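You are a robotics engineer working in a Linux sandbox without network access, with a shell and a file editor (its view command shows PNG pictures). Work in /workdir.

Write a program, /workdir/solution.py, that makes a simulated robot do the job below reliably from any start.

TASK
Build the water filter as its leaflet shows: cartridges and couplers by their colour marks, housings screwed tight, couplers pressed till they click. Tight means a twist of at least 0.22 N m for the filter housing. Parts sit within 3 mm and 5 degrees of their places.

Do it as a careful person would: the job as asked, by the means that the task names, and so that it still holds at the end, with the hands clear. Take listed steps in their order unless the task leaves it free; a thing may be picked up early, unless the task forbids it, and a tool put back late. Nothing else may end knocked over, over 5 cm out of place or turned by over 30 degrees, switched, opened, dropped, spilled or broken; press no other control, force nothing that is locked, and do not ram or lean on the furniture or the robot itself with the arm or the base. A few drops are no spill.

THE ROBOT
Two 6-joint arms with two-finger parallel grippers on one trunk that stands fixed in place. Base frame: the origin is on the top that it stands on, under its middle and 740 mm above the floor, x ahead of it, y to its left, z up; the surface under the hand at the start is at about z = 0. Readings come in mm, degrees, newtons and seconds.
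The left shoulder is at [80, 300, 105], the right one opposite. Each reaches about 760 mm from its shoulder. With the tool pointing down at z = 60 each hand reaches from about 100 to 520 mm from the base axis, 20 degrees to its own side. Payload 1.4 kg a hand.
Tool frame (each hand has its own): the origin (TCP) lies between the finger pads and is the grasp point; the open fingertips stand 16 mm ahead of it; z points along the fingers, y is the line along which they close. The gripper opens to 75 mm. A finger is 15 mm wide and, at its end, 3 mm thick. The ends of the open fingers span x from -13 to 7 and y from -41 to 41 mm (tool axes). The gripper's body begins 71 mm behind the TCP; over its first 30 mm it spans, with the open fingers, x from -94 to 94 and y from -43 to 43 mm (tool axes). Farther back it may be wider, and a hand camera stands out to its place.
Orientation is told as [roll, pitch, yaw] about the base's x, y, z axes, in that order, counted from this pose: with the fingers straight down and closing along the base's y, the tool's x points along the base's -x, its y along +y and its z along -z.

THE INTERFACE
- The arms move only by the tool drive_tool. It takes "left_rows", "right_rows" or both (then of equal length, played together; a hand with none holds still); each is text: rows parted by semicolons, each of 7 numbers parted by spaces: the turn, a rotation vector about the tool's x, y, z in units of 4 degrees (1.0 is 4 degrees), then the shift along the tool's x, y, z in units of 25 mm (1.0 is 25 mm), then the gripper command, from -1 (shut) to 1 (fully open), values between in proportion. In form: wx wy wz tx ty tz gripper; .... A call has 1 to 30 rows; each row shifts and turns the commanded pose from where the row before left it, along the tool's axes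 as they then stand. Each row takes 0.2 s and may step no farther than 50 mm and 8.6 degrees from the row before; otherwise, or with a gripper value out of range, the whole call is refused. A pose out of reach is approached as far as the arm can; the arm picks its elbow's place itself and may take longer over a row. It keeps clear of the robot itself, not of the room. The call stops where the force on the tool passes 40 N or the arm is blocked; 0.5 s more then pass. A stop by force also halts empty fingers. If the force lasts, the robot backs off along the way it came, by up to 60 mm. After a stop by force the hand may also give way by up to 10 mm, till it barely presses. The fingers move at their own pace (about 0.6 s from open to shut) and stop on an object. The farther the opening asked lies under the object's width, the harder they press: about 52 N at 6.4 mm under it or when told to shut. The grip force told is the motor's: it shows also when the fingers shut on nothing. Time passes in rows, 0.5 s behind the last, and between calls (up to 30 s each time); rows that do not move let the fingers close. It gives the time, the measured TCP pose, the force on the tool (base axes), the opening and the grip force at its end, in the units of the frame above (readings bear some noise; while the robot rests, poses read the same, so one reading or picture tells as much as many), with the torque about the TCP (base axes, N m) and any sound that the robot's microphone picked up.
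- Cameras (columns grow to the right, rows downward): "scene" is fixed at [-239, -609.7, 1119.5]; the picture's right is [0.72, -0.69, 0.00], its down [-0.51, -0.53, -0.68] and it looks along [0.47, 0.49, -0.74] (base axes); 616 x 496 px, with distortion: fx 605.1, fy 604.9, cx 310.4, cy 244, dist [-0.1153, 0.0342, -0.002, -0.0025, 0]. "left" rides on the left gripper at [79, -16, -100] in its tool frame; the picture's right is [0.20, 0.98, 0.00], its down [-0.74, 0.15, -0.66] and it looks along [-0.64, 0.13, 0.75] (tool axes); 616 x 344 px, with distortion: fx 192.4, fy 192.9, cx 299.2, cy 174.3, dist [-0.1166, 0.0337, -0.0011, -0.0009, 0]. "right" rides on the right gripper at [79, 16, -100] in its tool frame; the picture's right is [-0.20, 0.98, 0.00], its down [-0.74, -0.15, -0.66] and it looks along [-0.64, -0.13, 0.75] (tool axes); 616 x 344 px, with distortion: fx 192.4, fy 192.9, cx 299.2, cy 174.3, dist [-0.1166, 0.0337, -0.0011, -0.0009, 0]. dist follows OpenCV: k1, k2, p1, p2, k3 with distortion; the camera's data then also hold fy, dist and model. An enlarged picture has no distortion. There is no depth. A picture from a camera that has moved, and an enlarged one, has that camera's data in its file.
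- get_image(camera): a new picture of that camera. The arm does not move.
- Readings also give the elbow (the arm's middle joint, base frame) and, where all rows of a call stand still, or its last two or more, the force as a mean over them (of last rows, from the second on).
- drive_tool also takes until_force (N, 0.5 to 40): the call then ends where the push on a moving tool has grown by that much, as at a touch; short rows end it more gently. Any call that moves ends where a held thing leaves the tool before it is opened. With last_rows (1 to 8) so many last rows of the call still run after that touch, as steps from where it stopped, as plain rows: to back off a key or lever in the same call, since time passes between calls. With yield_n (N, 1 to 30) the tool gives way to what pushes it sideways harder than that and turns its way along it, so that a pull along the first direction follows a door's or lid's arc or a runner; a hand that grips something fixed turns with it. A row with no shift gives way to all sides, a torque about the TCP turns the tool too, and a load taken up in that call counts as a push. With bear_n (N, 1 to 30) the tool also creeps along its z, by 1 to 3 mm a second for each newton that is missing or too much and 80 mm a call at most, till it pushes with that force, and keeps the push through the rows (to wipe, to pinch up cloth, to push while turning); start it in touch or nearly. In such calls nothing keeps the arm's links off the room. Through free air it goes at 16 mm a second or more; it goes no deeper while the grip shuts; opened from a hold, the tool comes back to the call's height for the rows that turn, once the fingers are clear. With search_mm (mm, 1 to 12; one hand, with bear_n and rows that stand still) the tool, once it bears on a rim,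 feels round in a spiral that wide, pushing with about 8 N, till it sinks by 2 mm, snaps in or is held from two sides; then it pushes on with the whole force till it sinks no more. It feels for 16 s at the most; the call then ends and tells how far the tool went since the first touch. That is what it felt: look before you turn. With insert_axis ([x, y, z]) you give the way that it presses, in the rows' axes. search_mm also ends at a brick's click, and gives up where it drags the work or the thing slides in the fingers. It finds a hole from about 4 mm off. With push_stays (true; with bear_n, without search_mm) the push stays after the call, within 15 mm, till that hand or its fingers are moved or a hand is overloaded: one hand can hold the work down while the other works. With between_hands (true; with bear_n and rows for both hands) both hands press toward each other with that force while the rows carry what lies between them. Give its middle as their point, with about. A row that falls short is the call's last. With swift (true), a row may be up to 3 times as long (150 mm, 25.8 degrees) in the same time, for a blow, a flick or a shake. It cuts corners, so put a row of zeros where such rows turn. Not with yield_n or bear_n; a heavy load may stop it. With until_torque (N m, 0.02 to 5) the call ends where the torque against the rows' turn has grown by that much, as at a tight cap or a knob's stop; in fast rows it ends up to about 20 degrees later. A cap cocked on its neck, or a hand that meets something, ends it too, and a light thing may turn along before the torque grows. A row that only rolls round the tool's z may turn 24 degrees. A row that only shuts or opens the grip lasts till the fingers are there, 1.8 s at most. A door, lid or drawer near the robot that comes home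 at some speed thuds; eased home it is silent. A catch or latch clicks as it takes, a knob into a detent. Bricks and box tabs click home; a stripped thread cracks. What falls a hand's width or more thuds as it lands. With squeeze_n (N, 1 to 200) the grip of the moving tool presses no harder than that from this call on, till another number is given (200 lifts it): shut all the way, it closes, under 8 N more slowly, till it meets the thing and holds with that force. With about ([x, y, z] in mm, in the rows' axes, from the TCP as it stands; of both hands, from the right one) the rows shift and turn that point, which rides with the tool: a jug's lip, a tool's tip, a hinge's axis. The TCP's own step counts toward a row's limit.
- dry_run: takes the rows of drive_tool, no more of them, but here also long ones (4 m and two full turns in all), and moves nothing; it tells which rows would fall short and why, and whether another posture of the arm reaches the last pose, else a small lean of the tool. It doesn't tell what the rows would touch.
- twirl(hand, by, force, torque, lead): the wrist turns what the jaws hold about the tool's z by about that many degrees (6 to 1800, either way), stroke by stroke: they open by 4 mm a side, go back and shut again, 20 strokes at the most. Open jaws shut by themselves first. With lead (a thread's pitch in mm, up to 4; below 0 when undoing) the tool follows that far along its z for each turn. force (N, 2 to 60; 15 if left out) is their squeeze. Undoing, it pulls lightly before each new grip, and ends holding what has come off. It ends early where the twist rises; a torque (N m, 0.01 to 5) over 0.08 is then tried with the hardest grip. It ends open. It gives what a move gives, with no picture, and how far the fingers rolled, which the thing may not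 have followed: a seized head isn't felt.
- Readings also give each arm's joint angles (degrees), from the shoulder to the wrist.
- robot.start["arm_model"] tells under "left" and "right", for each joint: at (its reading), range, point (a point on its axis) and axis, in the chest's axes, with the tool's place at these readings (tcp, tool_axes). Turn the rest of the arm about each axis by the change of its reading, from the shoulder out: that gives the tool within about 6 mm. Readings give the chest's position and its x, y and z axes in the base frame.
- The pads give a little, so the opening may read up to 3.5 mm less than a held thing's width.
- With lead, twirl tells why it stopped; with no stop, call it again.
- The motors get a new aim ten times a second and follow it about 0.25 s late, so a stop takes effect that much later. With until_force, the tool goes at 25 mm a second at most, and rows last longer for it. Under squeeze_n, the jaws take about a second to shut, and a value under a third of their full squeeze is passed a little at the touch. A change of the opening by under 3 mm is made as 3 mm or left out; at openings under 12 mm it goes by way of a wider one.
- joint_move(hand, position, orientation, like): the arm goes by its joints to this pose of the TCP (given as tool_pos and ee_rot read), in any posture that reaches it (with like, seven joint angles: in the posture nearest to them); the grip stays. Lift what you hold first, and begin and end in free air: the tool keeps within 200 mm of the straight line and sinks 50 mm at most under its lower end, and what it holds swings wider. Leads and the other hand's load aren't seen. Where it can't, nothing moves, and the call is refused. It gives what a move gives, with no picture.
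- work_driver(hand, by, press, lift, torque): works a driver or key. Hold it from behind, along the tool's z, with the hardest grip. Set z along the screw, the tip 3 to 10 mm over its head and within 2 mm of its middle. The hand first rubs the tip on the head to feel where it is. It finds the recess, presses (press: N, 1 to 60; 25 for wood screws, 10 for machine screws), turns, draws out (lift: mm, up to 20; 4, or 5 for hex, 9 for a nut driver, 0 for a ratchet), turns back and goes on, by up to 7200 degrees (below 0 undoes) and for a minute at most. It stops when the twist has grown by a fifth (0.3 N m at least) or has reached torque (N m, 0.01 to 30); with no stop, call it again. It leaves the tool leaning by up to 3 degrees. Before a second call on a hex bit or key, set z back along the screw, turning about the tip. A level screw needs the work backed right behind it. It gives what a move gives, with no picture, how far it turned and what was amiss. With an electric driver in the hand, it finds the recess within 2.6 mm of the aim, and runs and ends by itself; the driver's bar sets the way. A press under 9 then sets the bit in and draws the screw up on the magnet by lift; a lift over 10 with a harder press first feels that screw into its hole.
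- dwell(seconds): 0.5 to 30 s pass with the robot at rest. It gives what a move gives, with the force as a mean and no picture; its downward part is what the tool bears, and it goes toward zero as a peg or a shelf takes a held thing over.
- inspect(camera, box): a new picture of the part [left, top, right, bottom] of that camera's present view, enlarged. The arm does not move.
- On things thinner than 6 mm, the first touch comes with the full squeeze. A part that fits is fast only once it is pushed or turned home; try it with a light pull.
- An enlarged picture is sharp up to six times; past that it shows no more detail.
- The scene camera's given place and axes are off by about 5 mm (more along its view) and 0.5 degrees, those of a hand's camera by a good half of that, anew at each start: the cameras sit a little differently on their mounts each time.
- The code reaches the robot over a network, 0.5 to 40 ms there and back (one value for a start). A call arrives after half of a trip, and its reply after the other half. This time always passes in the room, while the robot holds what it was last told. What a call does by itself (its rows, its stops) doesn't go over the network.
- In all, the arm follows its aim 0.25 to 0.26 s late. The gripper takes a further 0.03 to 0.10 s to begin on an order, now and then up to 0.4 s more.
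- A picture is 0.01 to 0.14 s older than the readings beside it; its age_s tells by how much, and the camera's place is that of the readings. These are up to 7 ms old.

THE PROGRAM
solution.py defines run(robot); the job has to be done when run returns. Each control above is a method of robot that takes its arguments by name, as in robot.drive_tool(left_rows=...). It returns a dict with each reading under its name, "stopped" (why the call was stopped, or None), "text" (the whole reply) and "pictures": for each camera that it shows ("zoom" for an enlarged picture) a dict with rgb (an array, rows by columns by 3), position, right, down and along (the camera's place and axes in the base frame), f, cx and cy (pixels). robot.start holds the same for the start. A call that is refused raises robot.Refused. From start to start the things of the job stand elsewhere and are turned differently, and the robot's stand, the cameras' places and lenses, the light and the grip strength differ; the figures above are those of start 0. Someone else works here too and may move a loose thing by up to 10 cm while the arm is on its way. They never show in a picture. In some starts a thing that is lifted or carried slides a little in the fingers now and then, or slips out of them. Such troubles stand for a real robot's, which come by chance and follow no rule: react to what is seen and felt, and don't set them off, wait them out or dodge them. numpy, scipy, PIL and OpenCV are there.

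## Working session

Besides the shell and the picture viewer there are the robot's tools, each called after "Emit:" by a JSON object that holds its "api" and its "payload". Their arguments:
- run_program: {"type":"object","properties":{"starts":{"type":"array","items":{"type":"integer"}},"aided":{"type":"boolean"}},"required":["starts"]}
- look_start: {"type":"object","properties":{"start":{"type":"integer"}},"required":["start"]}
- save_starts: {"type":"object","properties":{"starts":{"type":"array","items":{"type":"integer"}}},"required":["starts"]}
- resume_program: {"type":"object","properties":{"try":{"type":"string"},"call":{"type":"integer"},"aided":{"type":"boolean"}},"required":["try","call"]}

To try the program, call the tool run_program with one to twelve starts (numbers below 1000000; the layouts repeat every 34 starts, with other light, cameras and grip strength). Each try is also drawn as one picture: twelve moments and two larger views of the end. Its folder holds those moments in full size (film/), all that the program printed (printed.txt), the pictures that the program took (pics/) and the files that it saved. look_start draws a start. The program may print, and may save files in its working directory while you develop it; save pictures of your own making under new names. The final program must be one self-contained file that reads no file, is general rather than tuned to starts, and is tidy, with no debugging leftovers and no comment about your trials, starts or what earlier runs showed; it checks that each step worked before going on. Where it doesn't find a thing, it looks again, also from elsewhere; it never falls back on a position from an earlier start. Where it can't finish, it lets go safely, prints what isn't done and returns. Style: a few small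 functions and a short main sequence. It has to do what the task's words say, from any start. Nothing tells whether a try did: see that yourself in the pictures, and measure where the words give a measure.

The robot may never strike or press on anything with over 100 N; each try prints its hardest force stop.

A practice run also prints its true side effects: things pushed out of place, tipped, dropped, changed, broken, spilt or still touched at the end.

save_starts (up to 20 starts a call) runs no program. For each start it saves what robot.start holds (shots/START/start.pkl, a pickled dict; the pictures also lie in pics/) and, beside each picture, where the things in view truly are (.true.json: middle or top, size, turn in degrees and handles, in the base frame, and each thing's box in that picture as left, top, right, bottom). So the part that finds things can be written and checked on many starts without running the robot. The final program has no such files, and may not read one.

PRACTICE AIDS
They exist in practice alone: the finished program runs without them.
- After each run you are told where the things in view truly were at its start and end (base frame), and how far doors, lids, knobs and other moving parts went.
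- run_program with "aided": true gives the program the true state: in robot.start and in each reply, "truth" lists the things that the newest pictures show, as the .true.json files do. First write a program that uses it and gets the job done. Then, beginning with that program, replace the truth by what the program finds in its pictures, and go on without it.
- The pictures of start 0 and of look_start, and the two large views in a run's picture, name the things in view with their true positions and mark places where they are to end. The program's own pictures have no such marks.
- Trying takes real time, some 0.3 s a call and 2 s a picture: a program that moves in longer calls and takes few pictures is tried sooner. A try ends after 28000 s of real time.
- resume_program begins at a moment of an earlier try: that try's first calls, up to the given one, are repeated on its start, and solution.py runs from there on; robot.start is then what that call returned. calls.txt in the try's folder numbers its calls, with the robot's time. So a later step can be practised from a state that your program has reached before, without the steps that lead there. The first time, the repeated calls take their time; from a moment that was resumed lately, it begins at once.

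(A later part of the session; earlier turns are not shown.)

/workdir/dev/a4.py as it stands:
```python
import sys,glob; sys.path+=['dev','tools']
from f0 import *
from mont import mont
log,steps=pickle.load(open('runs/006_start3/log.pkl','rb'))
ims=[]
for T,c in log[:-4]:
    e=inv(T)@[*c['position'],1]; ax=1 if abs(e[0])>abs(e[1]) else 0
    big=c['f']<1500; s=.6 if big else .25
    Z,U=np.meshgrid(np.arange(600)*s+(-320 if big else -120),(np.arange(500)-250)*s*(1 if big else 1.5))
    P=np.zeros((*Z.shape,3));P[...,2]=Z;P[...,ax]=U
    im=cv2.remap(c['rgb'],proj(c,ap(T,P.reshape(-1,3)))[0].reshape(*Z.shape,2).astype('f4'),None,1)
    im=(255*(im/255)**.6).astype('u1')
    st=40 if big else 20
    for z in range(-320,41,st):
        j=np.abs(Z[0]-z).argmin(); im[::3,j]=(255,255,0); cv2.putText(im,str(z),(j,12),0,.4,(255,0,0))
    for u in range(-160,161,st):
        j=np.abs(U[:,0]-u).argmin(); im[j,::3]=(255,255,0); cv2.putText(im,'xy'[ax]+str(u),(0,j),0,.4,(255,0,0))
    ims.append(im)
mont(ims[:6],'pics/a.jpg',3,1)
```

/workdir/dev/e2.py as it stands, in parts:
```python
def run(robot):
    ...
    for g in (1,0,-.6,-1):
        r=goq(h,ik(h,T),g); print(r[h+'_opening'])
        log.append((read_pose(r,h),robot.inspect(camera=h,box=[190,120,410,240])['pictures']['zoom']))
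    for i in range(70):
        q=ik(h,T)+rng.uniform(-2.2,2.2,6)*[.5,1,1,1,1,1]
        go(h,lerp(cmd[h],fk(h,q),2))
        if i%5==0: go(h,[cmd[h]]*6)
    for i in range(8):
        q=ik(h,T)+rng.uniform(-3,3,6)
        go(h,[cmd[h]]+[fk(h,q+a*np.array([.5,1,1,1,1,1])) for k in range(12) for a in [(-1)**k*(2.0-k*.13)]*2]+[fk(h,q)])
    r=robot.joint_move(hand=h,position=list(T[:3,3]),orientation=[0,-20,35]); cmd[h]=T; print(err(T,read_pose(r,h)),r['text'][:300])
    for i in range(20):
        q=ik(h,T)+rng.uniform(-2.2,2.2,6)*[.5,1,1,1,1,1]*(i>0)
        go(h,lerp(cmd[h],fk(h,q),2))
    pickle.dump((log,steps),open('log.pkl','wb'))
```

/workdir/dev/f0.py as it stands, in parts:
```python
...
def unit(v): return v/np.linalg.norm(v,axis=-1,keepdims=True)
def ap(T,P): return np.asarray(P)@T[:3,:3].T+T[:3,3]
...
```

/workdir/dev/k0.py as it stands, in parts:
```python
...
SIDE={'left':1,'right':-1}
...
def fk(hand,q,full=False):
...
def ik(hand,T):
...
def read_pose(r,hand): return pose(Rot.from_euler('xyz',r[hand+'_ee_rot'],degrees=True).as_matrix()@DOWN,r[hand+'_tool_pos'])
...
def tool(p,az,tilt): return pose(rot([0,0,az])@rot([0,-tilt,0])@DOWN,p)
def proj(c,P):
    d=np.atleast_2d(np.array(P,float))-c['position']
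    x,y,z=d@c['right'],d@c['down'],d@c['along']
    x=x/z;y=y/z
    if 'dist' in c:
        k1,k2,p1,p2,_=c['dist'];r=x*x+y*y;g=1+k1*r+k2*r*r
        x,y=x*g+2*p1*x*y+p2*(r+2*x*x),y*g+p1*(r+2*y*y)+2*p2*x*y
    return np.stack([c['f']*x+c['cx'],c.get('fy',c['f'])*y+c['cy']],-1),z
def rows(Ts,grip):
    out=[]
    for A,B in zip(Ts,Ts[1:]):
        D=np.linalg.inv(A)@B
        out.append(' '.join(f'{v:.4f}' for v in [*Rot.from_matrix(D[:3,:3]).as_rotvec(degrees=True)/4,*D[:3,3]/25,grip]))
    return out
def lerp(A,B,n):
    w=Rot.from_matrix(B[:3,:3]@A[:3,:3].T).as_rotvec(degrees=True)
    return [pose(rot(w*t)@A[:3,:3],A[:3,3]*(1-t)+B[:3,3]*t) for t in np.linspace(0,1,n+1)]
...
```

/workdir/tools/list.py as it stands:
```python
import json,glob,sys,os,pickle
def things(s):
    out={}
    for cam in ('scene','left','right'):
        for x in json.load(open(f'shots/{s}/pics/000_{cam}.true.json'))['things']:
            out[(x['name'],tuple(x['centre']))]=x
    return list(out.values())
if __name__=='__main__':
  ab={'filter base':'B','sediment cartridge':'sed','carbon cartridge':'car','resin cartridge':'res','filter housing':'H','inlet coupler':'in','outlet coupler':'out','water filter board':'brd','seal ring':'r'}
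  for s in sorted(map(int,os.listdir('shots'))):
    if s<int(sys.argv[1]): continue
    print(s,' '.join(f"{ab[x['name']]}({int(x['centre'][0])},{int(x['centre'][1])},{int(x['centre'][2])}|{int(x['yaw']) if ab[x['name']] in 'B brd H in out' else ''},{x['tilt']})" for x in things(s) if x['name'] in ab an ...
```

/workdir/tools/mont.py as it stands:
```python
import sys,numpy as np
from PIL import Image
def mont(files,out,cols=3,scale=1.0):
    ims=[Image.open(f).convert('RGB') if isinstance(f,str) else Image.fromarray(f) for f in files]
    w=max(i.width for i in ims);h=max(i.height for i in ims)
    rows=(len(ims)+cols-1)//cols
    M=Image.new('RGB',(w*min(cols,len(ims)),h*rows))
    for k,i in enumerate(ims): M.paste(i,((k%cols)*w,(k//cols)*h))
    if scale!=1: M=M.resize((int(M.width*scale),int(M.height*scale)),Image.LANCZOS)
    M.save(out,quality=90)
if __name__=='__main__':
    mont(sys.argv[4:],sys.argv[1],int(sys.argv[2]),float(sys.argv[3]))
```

View /workdir/pics/a.jpg

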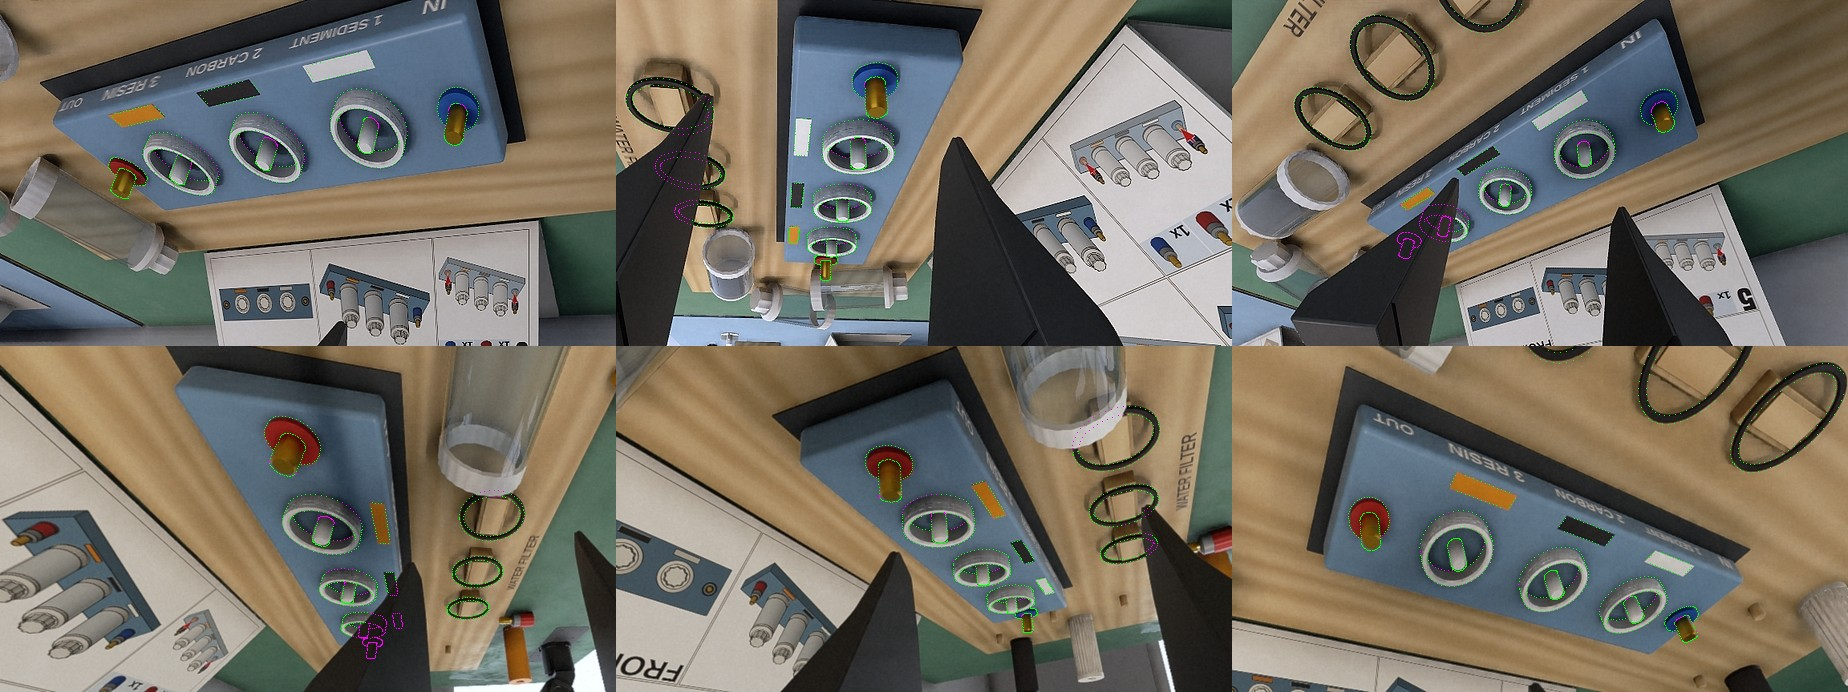

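```bash
cd /workdir; sed -i 's/for a in \[(-1)\*\*k\*(2.0-k\*.13)\]\*2\]/for a in [0,(-1)**k*(2.0-k*.12)]]/; s/q=ik(h,T)+rng.uniform(-3,3,6)$/q=ik(h,T)+rng.uniform(-3,3,6); goq(h,q)/' dev/e2.py; cat dev/k0.py dev/e2.py > solution.py; sed -i 's/006_start3/007_start3/' dev/a4.py
```

```text
(no output)
```

Emit:
{"api": "run_program", "payload": {"starts": [3], "aided": true}}

```text
start 3: the program ran to its end; ended at 220 s after 151 calls; force stops 0; side effects: none; picture: runs/007_start3/film.png
truly, at the start (base frame, mm): filter base middle [404.0, 10.0, 38.0], turned -90.0 degrees; seal ring middle [274.0, 95.0, 23.0], turned -90.0 degrees; sediment cartridge middle [359.0, 323.0, 57.0], turned -74.0 degrees; seal ring middle [274.0, 10.0, 23.0], turned -90.0 degrees; carbon cartridge middle [469.0, 375.0, 57.0], turned 55.0 degrees; seal ring middle [274.0, -75.0, 23.0], turned -90.0 degrees; resin cartridge middle [177.0, 208.0, 48.0], turned -174.0 degrees; filter housing middle [462.0, -257.0, 38.0], turned 85.0 degrees; filter housing middle [372.0, -357.0, 38.0], turned 68.0 degrees; filter housing middle [292.0, -197.0, 38.0], turned -14.0 degrees; inlet coupler middle [194.0, -185.0, 14.0], turned -113.0 degrees; outlet coupler middle [192.0, 143.0, 14.0], turned 170.0 degrees; water filter board middle [379.0, 10.0, 12.0], turned -90.0 degrees; water filter leaflet middle [651.0, -26.0, 133.0], turned -90.0 degrees
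truly, at the end (base frame, mm): filter base middle [404.0, 10.0, 38.0], turned -90.0 degrees; seal ring middle [274.0, 95.0, 23.0], turned -90.0 degrees; sediment cartridge middle [359.0, 323.0, 57.0], turned -74.0 degrees; seal ring middle [274.0, 10.0, 23.0], turned -90.0 degrees; carbon cartridge middle [469.0, 375.0, 57.0], turned 55.0 degrees; seal ring middle [274.0, -75.0, 23.0], turned -90.0 degrees; resin cartridge middle [177.0, 208.0, 48.0], turned -174.0 degrees; filter housing middle [462.0, -257.0, 38.0], turned 85.0 degrees; filter housing middle [372.0, -357.0, 38.0], turned 68.0 degrees; filter housing middle [292.0, -197.0, 38.0], turned -14.0 degrees; inlet coupler middle [194.0, -185.0, 14.0], turned -113.0 degrees; outlet coupler middle [192.0, 143.0, 14.0], turned 170.0 degrees; water filter board middle [379.0, 10.0, 12.0], turned -90.0 degrees; water filter leaflet middle [651.0, -26.0, 133.0], turned -90.0 degrees
[ 39.75  10.53 105.01 -33.72  54.67  77.58]
[ 46.65   2.6  107.09 -27.28  61.51 -13.54]
[  51.34    3.57  118.7   -39.57   66.16 -104.21]
74.9
36.9
15.1
0.0
[ 3.2  -4.4  -3.8  -1.63  0.71 -1.73] clock: 201.0
left_tool_pos: [351.4, 353.4, 264.1]
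left_ee_rot: [0.1, -34.3, 10.3]
left_force: [-0.4, -0.1, 0.7]
left_ft_torque: [0.02, 0.05, 0.07]
left_opening: 74.9
left_grasp_force: 0.1
left_joint angles: [-10.3, -9.5, 0.0, 84.4, 70.8, 90.1, 0.0]
left_elbow: [36.9, 296.0, 365.0]
right_tool_pos: [3
```

```bash
cd /workdir; ls runs; python3 dev/a4.py
```

```text
003_start3
004_start4
005_start3
006_start3
007_start3
```

View /workdir/pics/a.jpg

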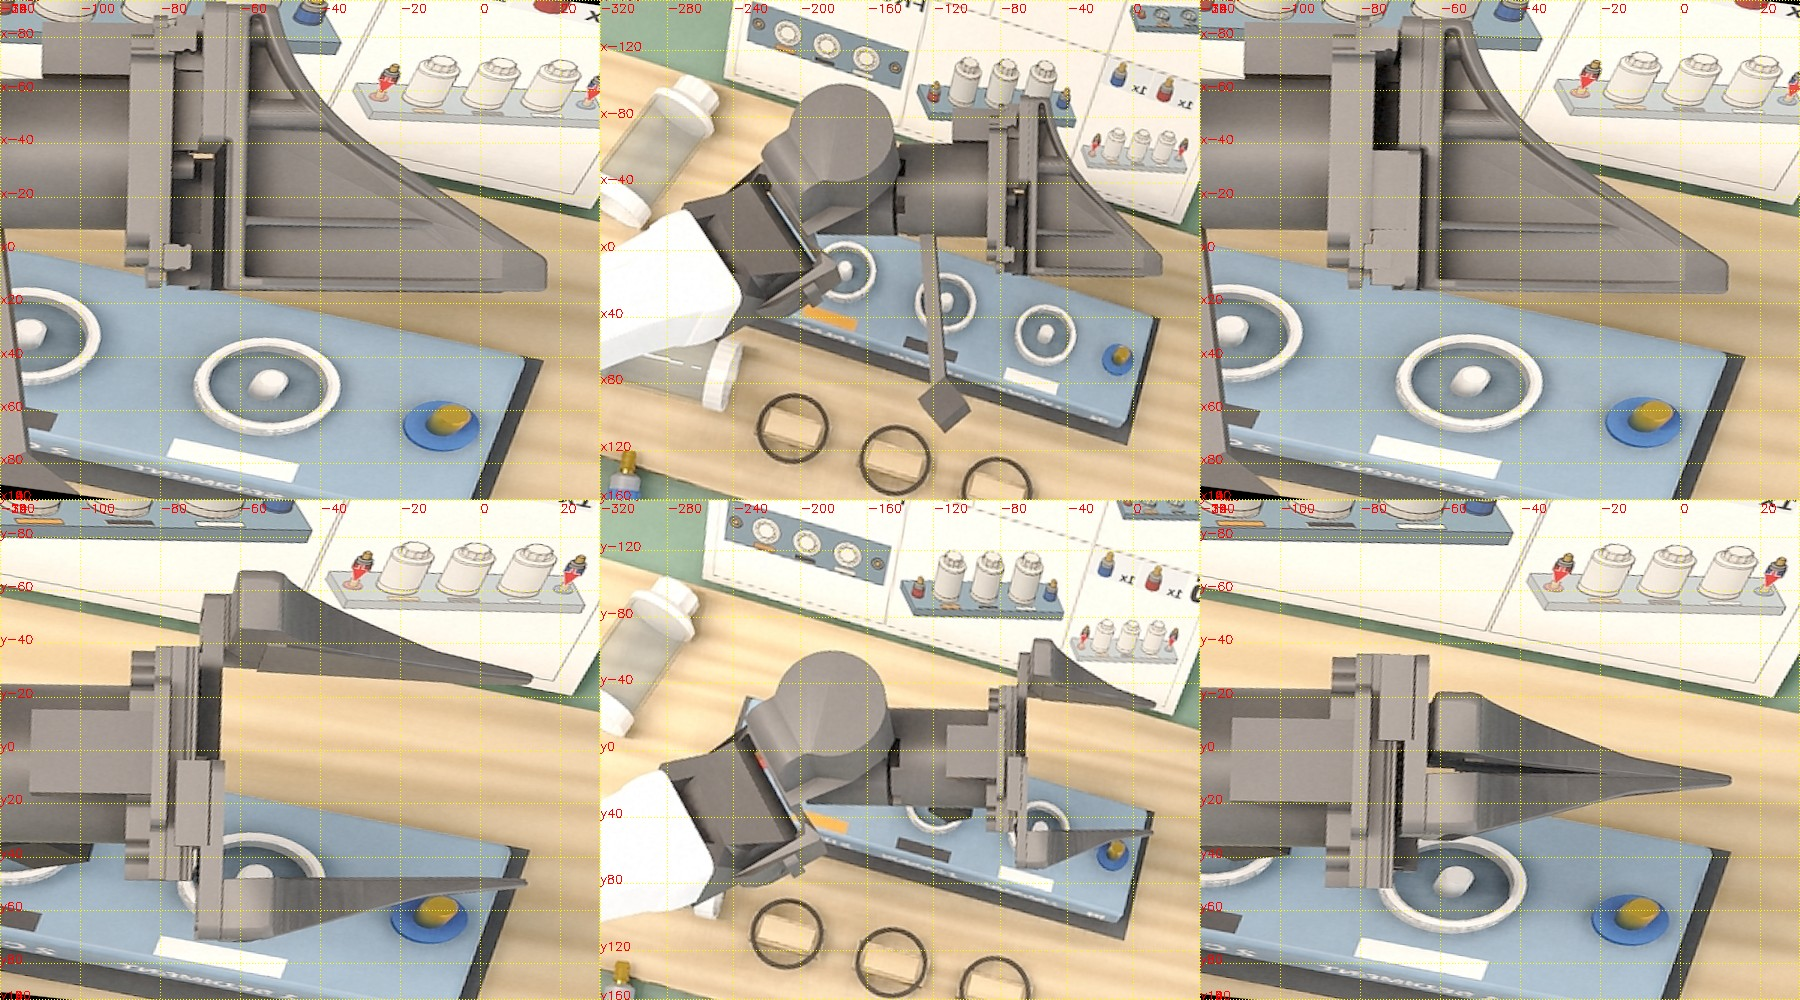

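```bash
cd /workdir
cat > dev/a5.py <<'E'
import sys,glob; sys.path+=['dev','tools']
from f0 import *
from mont import mont
log,steps=pickle.load(open('runs/007_start3/log.pkl','rb'))
S=[(ik(h,c),ik(h,read_pose(r,h)),r) for h,c,r in steps[15:]]
print(len(S))
ims=[]
for j in range(6):
    im=np.full((400,400,3),255,'u1')
    for k in range(-4,5): im[200+k*50-1,:]=200; im[:,200+k*50-1]=200
    for (c0,q0,_),(c1,q1,_) in zip(S[:84],S[1:85]):
        x=c1[j]-q0[j]; y=q1[j]-q0[j]
        cv2.circle(im,(int(200+50*x),int(200-50*y)),2,(255,0,0) if (c0==c1).all() else (0,0,0),-1)
    ims.append(im)
mont(ims,'pics/a.jpg',3,1)
for c,q,r in S[85:104]: print(q-c)
# torque vs lag
A=[];Bq=[]
for c,q,r in S[:85]:
    T,P,ax=fk('right',q,True); F=np.array(r['right_force']);M=np.array(r['right_ft_torque'])
    A.append([a@(np.cross((T[:3,3]-p)/1000,F)+M) for p,a in zip(P,ax)]); Bq.append(q-c)
A=np.array(A);Bq=np.array(Bq)
for j in range(6):
    p=np.polyfit(Bq[:,j],A[:,j],1); print(j,p[0]*57.3,p[1],np.std(A[:,j]-np.polyval(p,Bq[:,j]))/p[0])
mont([c['rgb'] for T,c in log[-4:]],'pics/b.jpg',2,1)
E
python3 dev/a5.py
```

```text
120
[-0.04  0.07  0.41 -0.1  -0.06 -0.03]
[ 0.6   0.34 -0.19  1.12  0.1   0.52]
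[-0.02 -0.08  0.34 -0.18 -0.07  0.03]
[-0.33 -1.42 -0.15 -1.35 -1.02  1.26]
[-0.05 -0.07  0.79 -0.37 -0.16  0.01]
[ 0.53  1.03  1.45 -0.41  0.79  0.38]
[ 0.15 -0.14  0.47 -0.28  0.11  0.22]
[-0.6  -1.1  -0.36 -1.44 -1.06 -0.3 ]
[-0.08 -0.12  0.18 -0.15  0.02  0.19]
[ 0.52 -0.7   1.04  0.67  0.98 -0.65]
[-0.12  0.1   0.51 -0.2  -0.02 -0.02]
[-0.51  0.11  1.2   1.05 -1.09 -0.11]
[-0.07 -0.1   0.48 -0.21 -0.14 -0.08]
[ 0.06 -0.39 -0.03 -1.47 -1.21 -1.3 ]
[-0.23  0.33  0.13  0.11 -0.16 -0.21]
[-0.4   1.29 -0.9   0.95  0.95  0.87]
[-0.58 -0.4  -0.96  1.38  0.87  0.75]
[-0.42  1.28  0.99  1.14  0.99 -0.54]
[ 0.45  0.93  0.75 -1.02  0.63 -0.96]
0 38.43230083772219 0.0694816642108552 0.30403045380650257
1 0.8121539688949541 0.14122401780608784 53.64690927232697
2 101.83468624108762 -0.2075090631515092 0.4807129775073828
3 -1.0063341412086269 -0.12884706192466014 -62.302493228278706
4 3.4133449863372443 -0.0038428945649017156 3.047400308086875
5 6.667693096423565 0.00790368713239841 0.5280892504329141
```

View /workdir/pics/a.jpg

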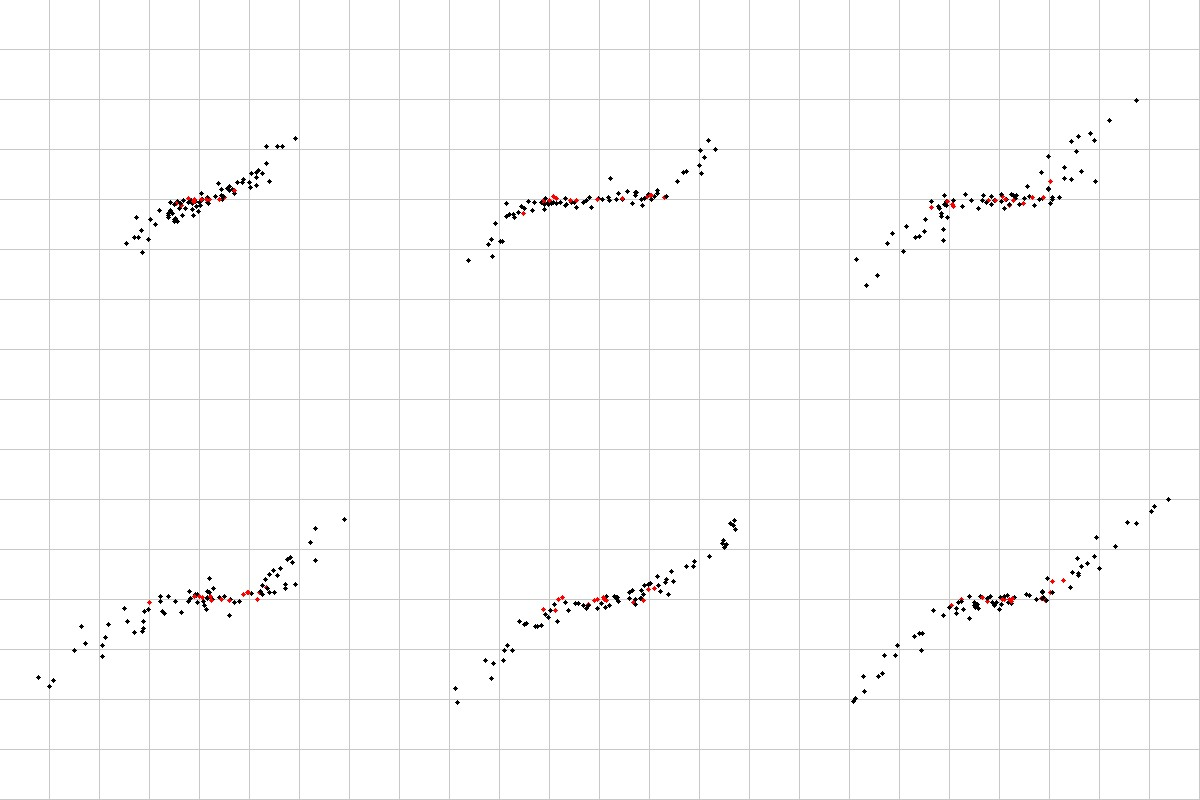

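```bash
cd /workdir
cat > dev/a6.py <<'E'
import sys,os; sys.path+=['dev','tools']
from f0 import *
from list import things
import itertools
data=[]
for s in sorted(map(int,os.listdir('shots'))):
    d=pickle.load(open(f'shots/{s}/start.pkl','rb')); c=d['pictures']['scene']
    P=np.array([t['centre'] for t in things(s) if any(k in t['name'] for k in ('cartr','housing','coupler','ring'))])
    uv,_=proj(c,P); 
    if (uv<15).any() or (uv>[600,480]).any(): print('edge',s)
    data.append((c['position'],P))
res=[]
for q in itertools.product((-60,-80,-100,-120,-140),(-60,-45,-30,-15),(100,115,130,145,160),(20,40,60,80)):
    q=np.r_[q,90,0]; A=[]
    for h in SIDE:
        T,P,_=fk(h,q,True); P=np.vstack([P[0]*[1,1,0],P[1:5],T[:3,3]]); A+=[np.linspace(a,b,6) for a,b in zip(P,P[1:])]
    if ap(T,[[0,0,16],[108,0,-112]])[:,2].min()<165: continue
    A=np.vstack(A); n=0
    for e,P in data:
        d=unit(P-e); n+=(np.linalg.norm(np.cross((A-e)[None],d[:,None]),axis=2).min(1)<55).sum()
    res.append((n,list(q),T[:3,3].round(),A.min(0).round()))
res.sort(key=lambda r:r[0])
for r in res[:6]+[r for r in res if r[1][0]==-100][:3]+[r for r in res if r[1][0]==-80][:2]: print(r[0],np.array(r[1]),r[2],r[3])
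E
python3 dev/a6.py
```

```text
49 [-120  -15  115   20   90    0] [-135. -637.  218.] [-135. -637.    0.]
49 [-140  -15  115   20   90    0] [-238. -550.  218.] [-238. -550.    0.]
50 [-120  -15  100   20   90    0] [-145. -656.  337.] [-145. -656.    0.]
50 [-120  -15  100   40   90    0] [-121. -613.  267.] [-121. -613.    0.]
50 [-120  -15  100   60   90    0] [ -86. -553.  219.] [ -86. -553.    0.]
50 [-120  -15  100   80   90    0] [ -45. -482.  198.] [ -45. -482.    0.]
58 [-100  -15  115   20   90    0] [  -8. -683.  218.] [  -8. -683.    0.]
66 [-100  -15  100   20   90    0] [ -11. -705.  337.] [ -11. -705.    0.]
66 [-100  -15  100   40   90    0] [  -3. -656.  267.] [  -3. -656.    0.]
68 [-80 -15 115  20  90   0] [ 128. -683.  218.] [  52. -683.    0.]
69 [-80 -60 130  60  90   0] [  87. -454.  189.] [  24. -454.    0.]
```

```bash
cd /workdir; python3 - <<'E'
s=open('dev/a6.py').read()
s=s[:s.index('res=[]')]+'''
res=[]
for q in itertools.product((0,-20,-40,-60,-80,-100,-120,-140),(-75,-60,-45,-30,-15),(85,100,115,130,145,160),(-40,0,40,60,80)):
    q=np.r_[q,90,0]; A=[]
    for h in SIDE:
        T,P,_=fk(h,q,True); P=np.vstack([P[0]*[1,1,0],P[1:5],T[:3,3]]); A+=[np.linspace(a,b,6) for a,b in zip(P,P[1:])]
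    A=np.vstack(A); n=[]
    if ap(T,[[0,0,16],[108,0,-112]])[:,2].min()<165 or A[:,1].max()>600: continue
    for e,P in data:
        d=unit(P-e); n.append((np.linalg.norm(np.cross((A-e)[None],d[:,None]),axis=2).min(1)<50).sum())
    res.append((sum(n),list(q),T[:3,3].round(),A.min(0).round(),n))
res.sort(key=lambda r:r[0])
for r in res[:8]: print(r[0],np.array(r[1]),r[2],r[3])
print(np.array(res[0][4]),np.min([r[4] for r in res],0))
'''
exec(s)
E
```

```text
1 [-20 -75  85 -40  90   0] [-253. -186.  655.] [-253. -307.    0.]
2 [-40 -75  85 -40  90   0] [-195.  -86.  655.] [-195. -313.    0.]
3 [  0 -75  85 -40  90   0] [-273. -300.  655.] [-273. -300.    0.]
6 [-60 -75  85 -40  90   0] [-107.  -11.  655.] [-107. -317.    0.]
14 [-40 -75  85   0  90   0] [ -68. -193.  654.] [-133. -313.    0.]
17 [-20 -75  85   0  90   0] [ -96. -243.  654.] [-176. -307.    0.]
20 [-20 -75 100 -40  90   0] [-133. -230.  664.] [-161. -307.    0.]
20 [-40 -75 100 -40  90   0] [ -97. -168.  664.] [-120. -313.    0.]
[0 0 0 0 0 0 0 0 1 0 0 0 0 0 0 0 0 0 0 0 0 0 0 0 0 0 0 0 0 0 0 0 0] [0 0 0 0 0 0 0 0 1 0 0 0 0 0 0 0 0 0 0 0 0 0 0 0 0 0 0 0 0 0 0 0 0]
```

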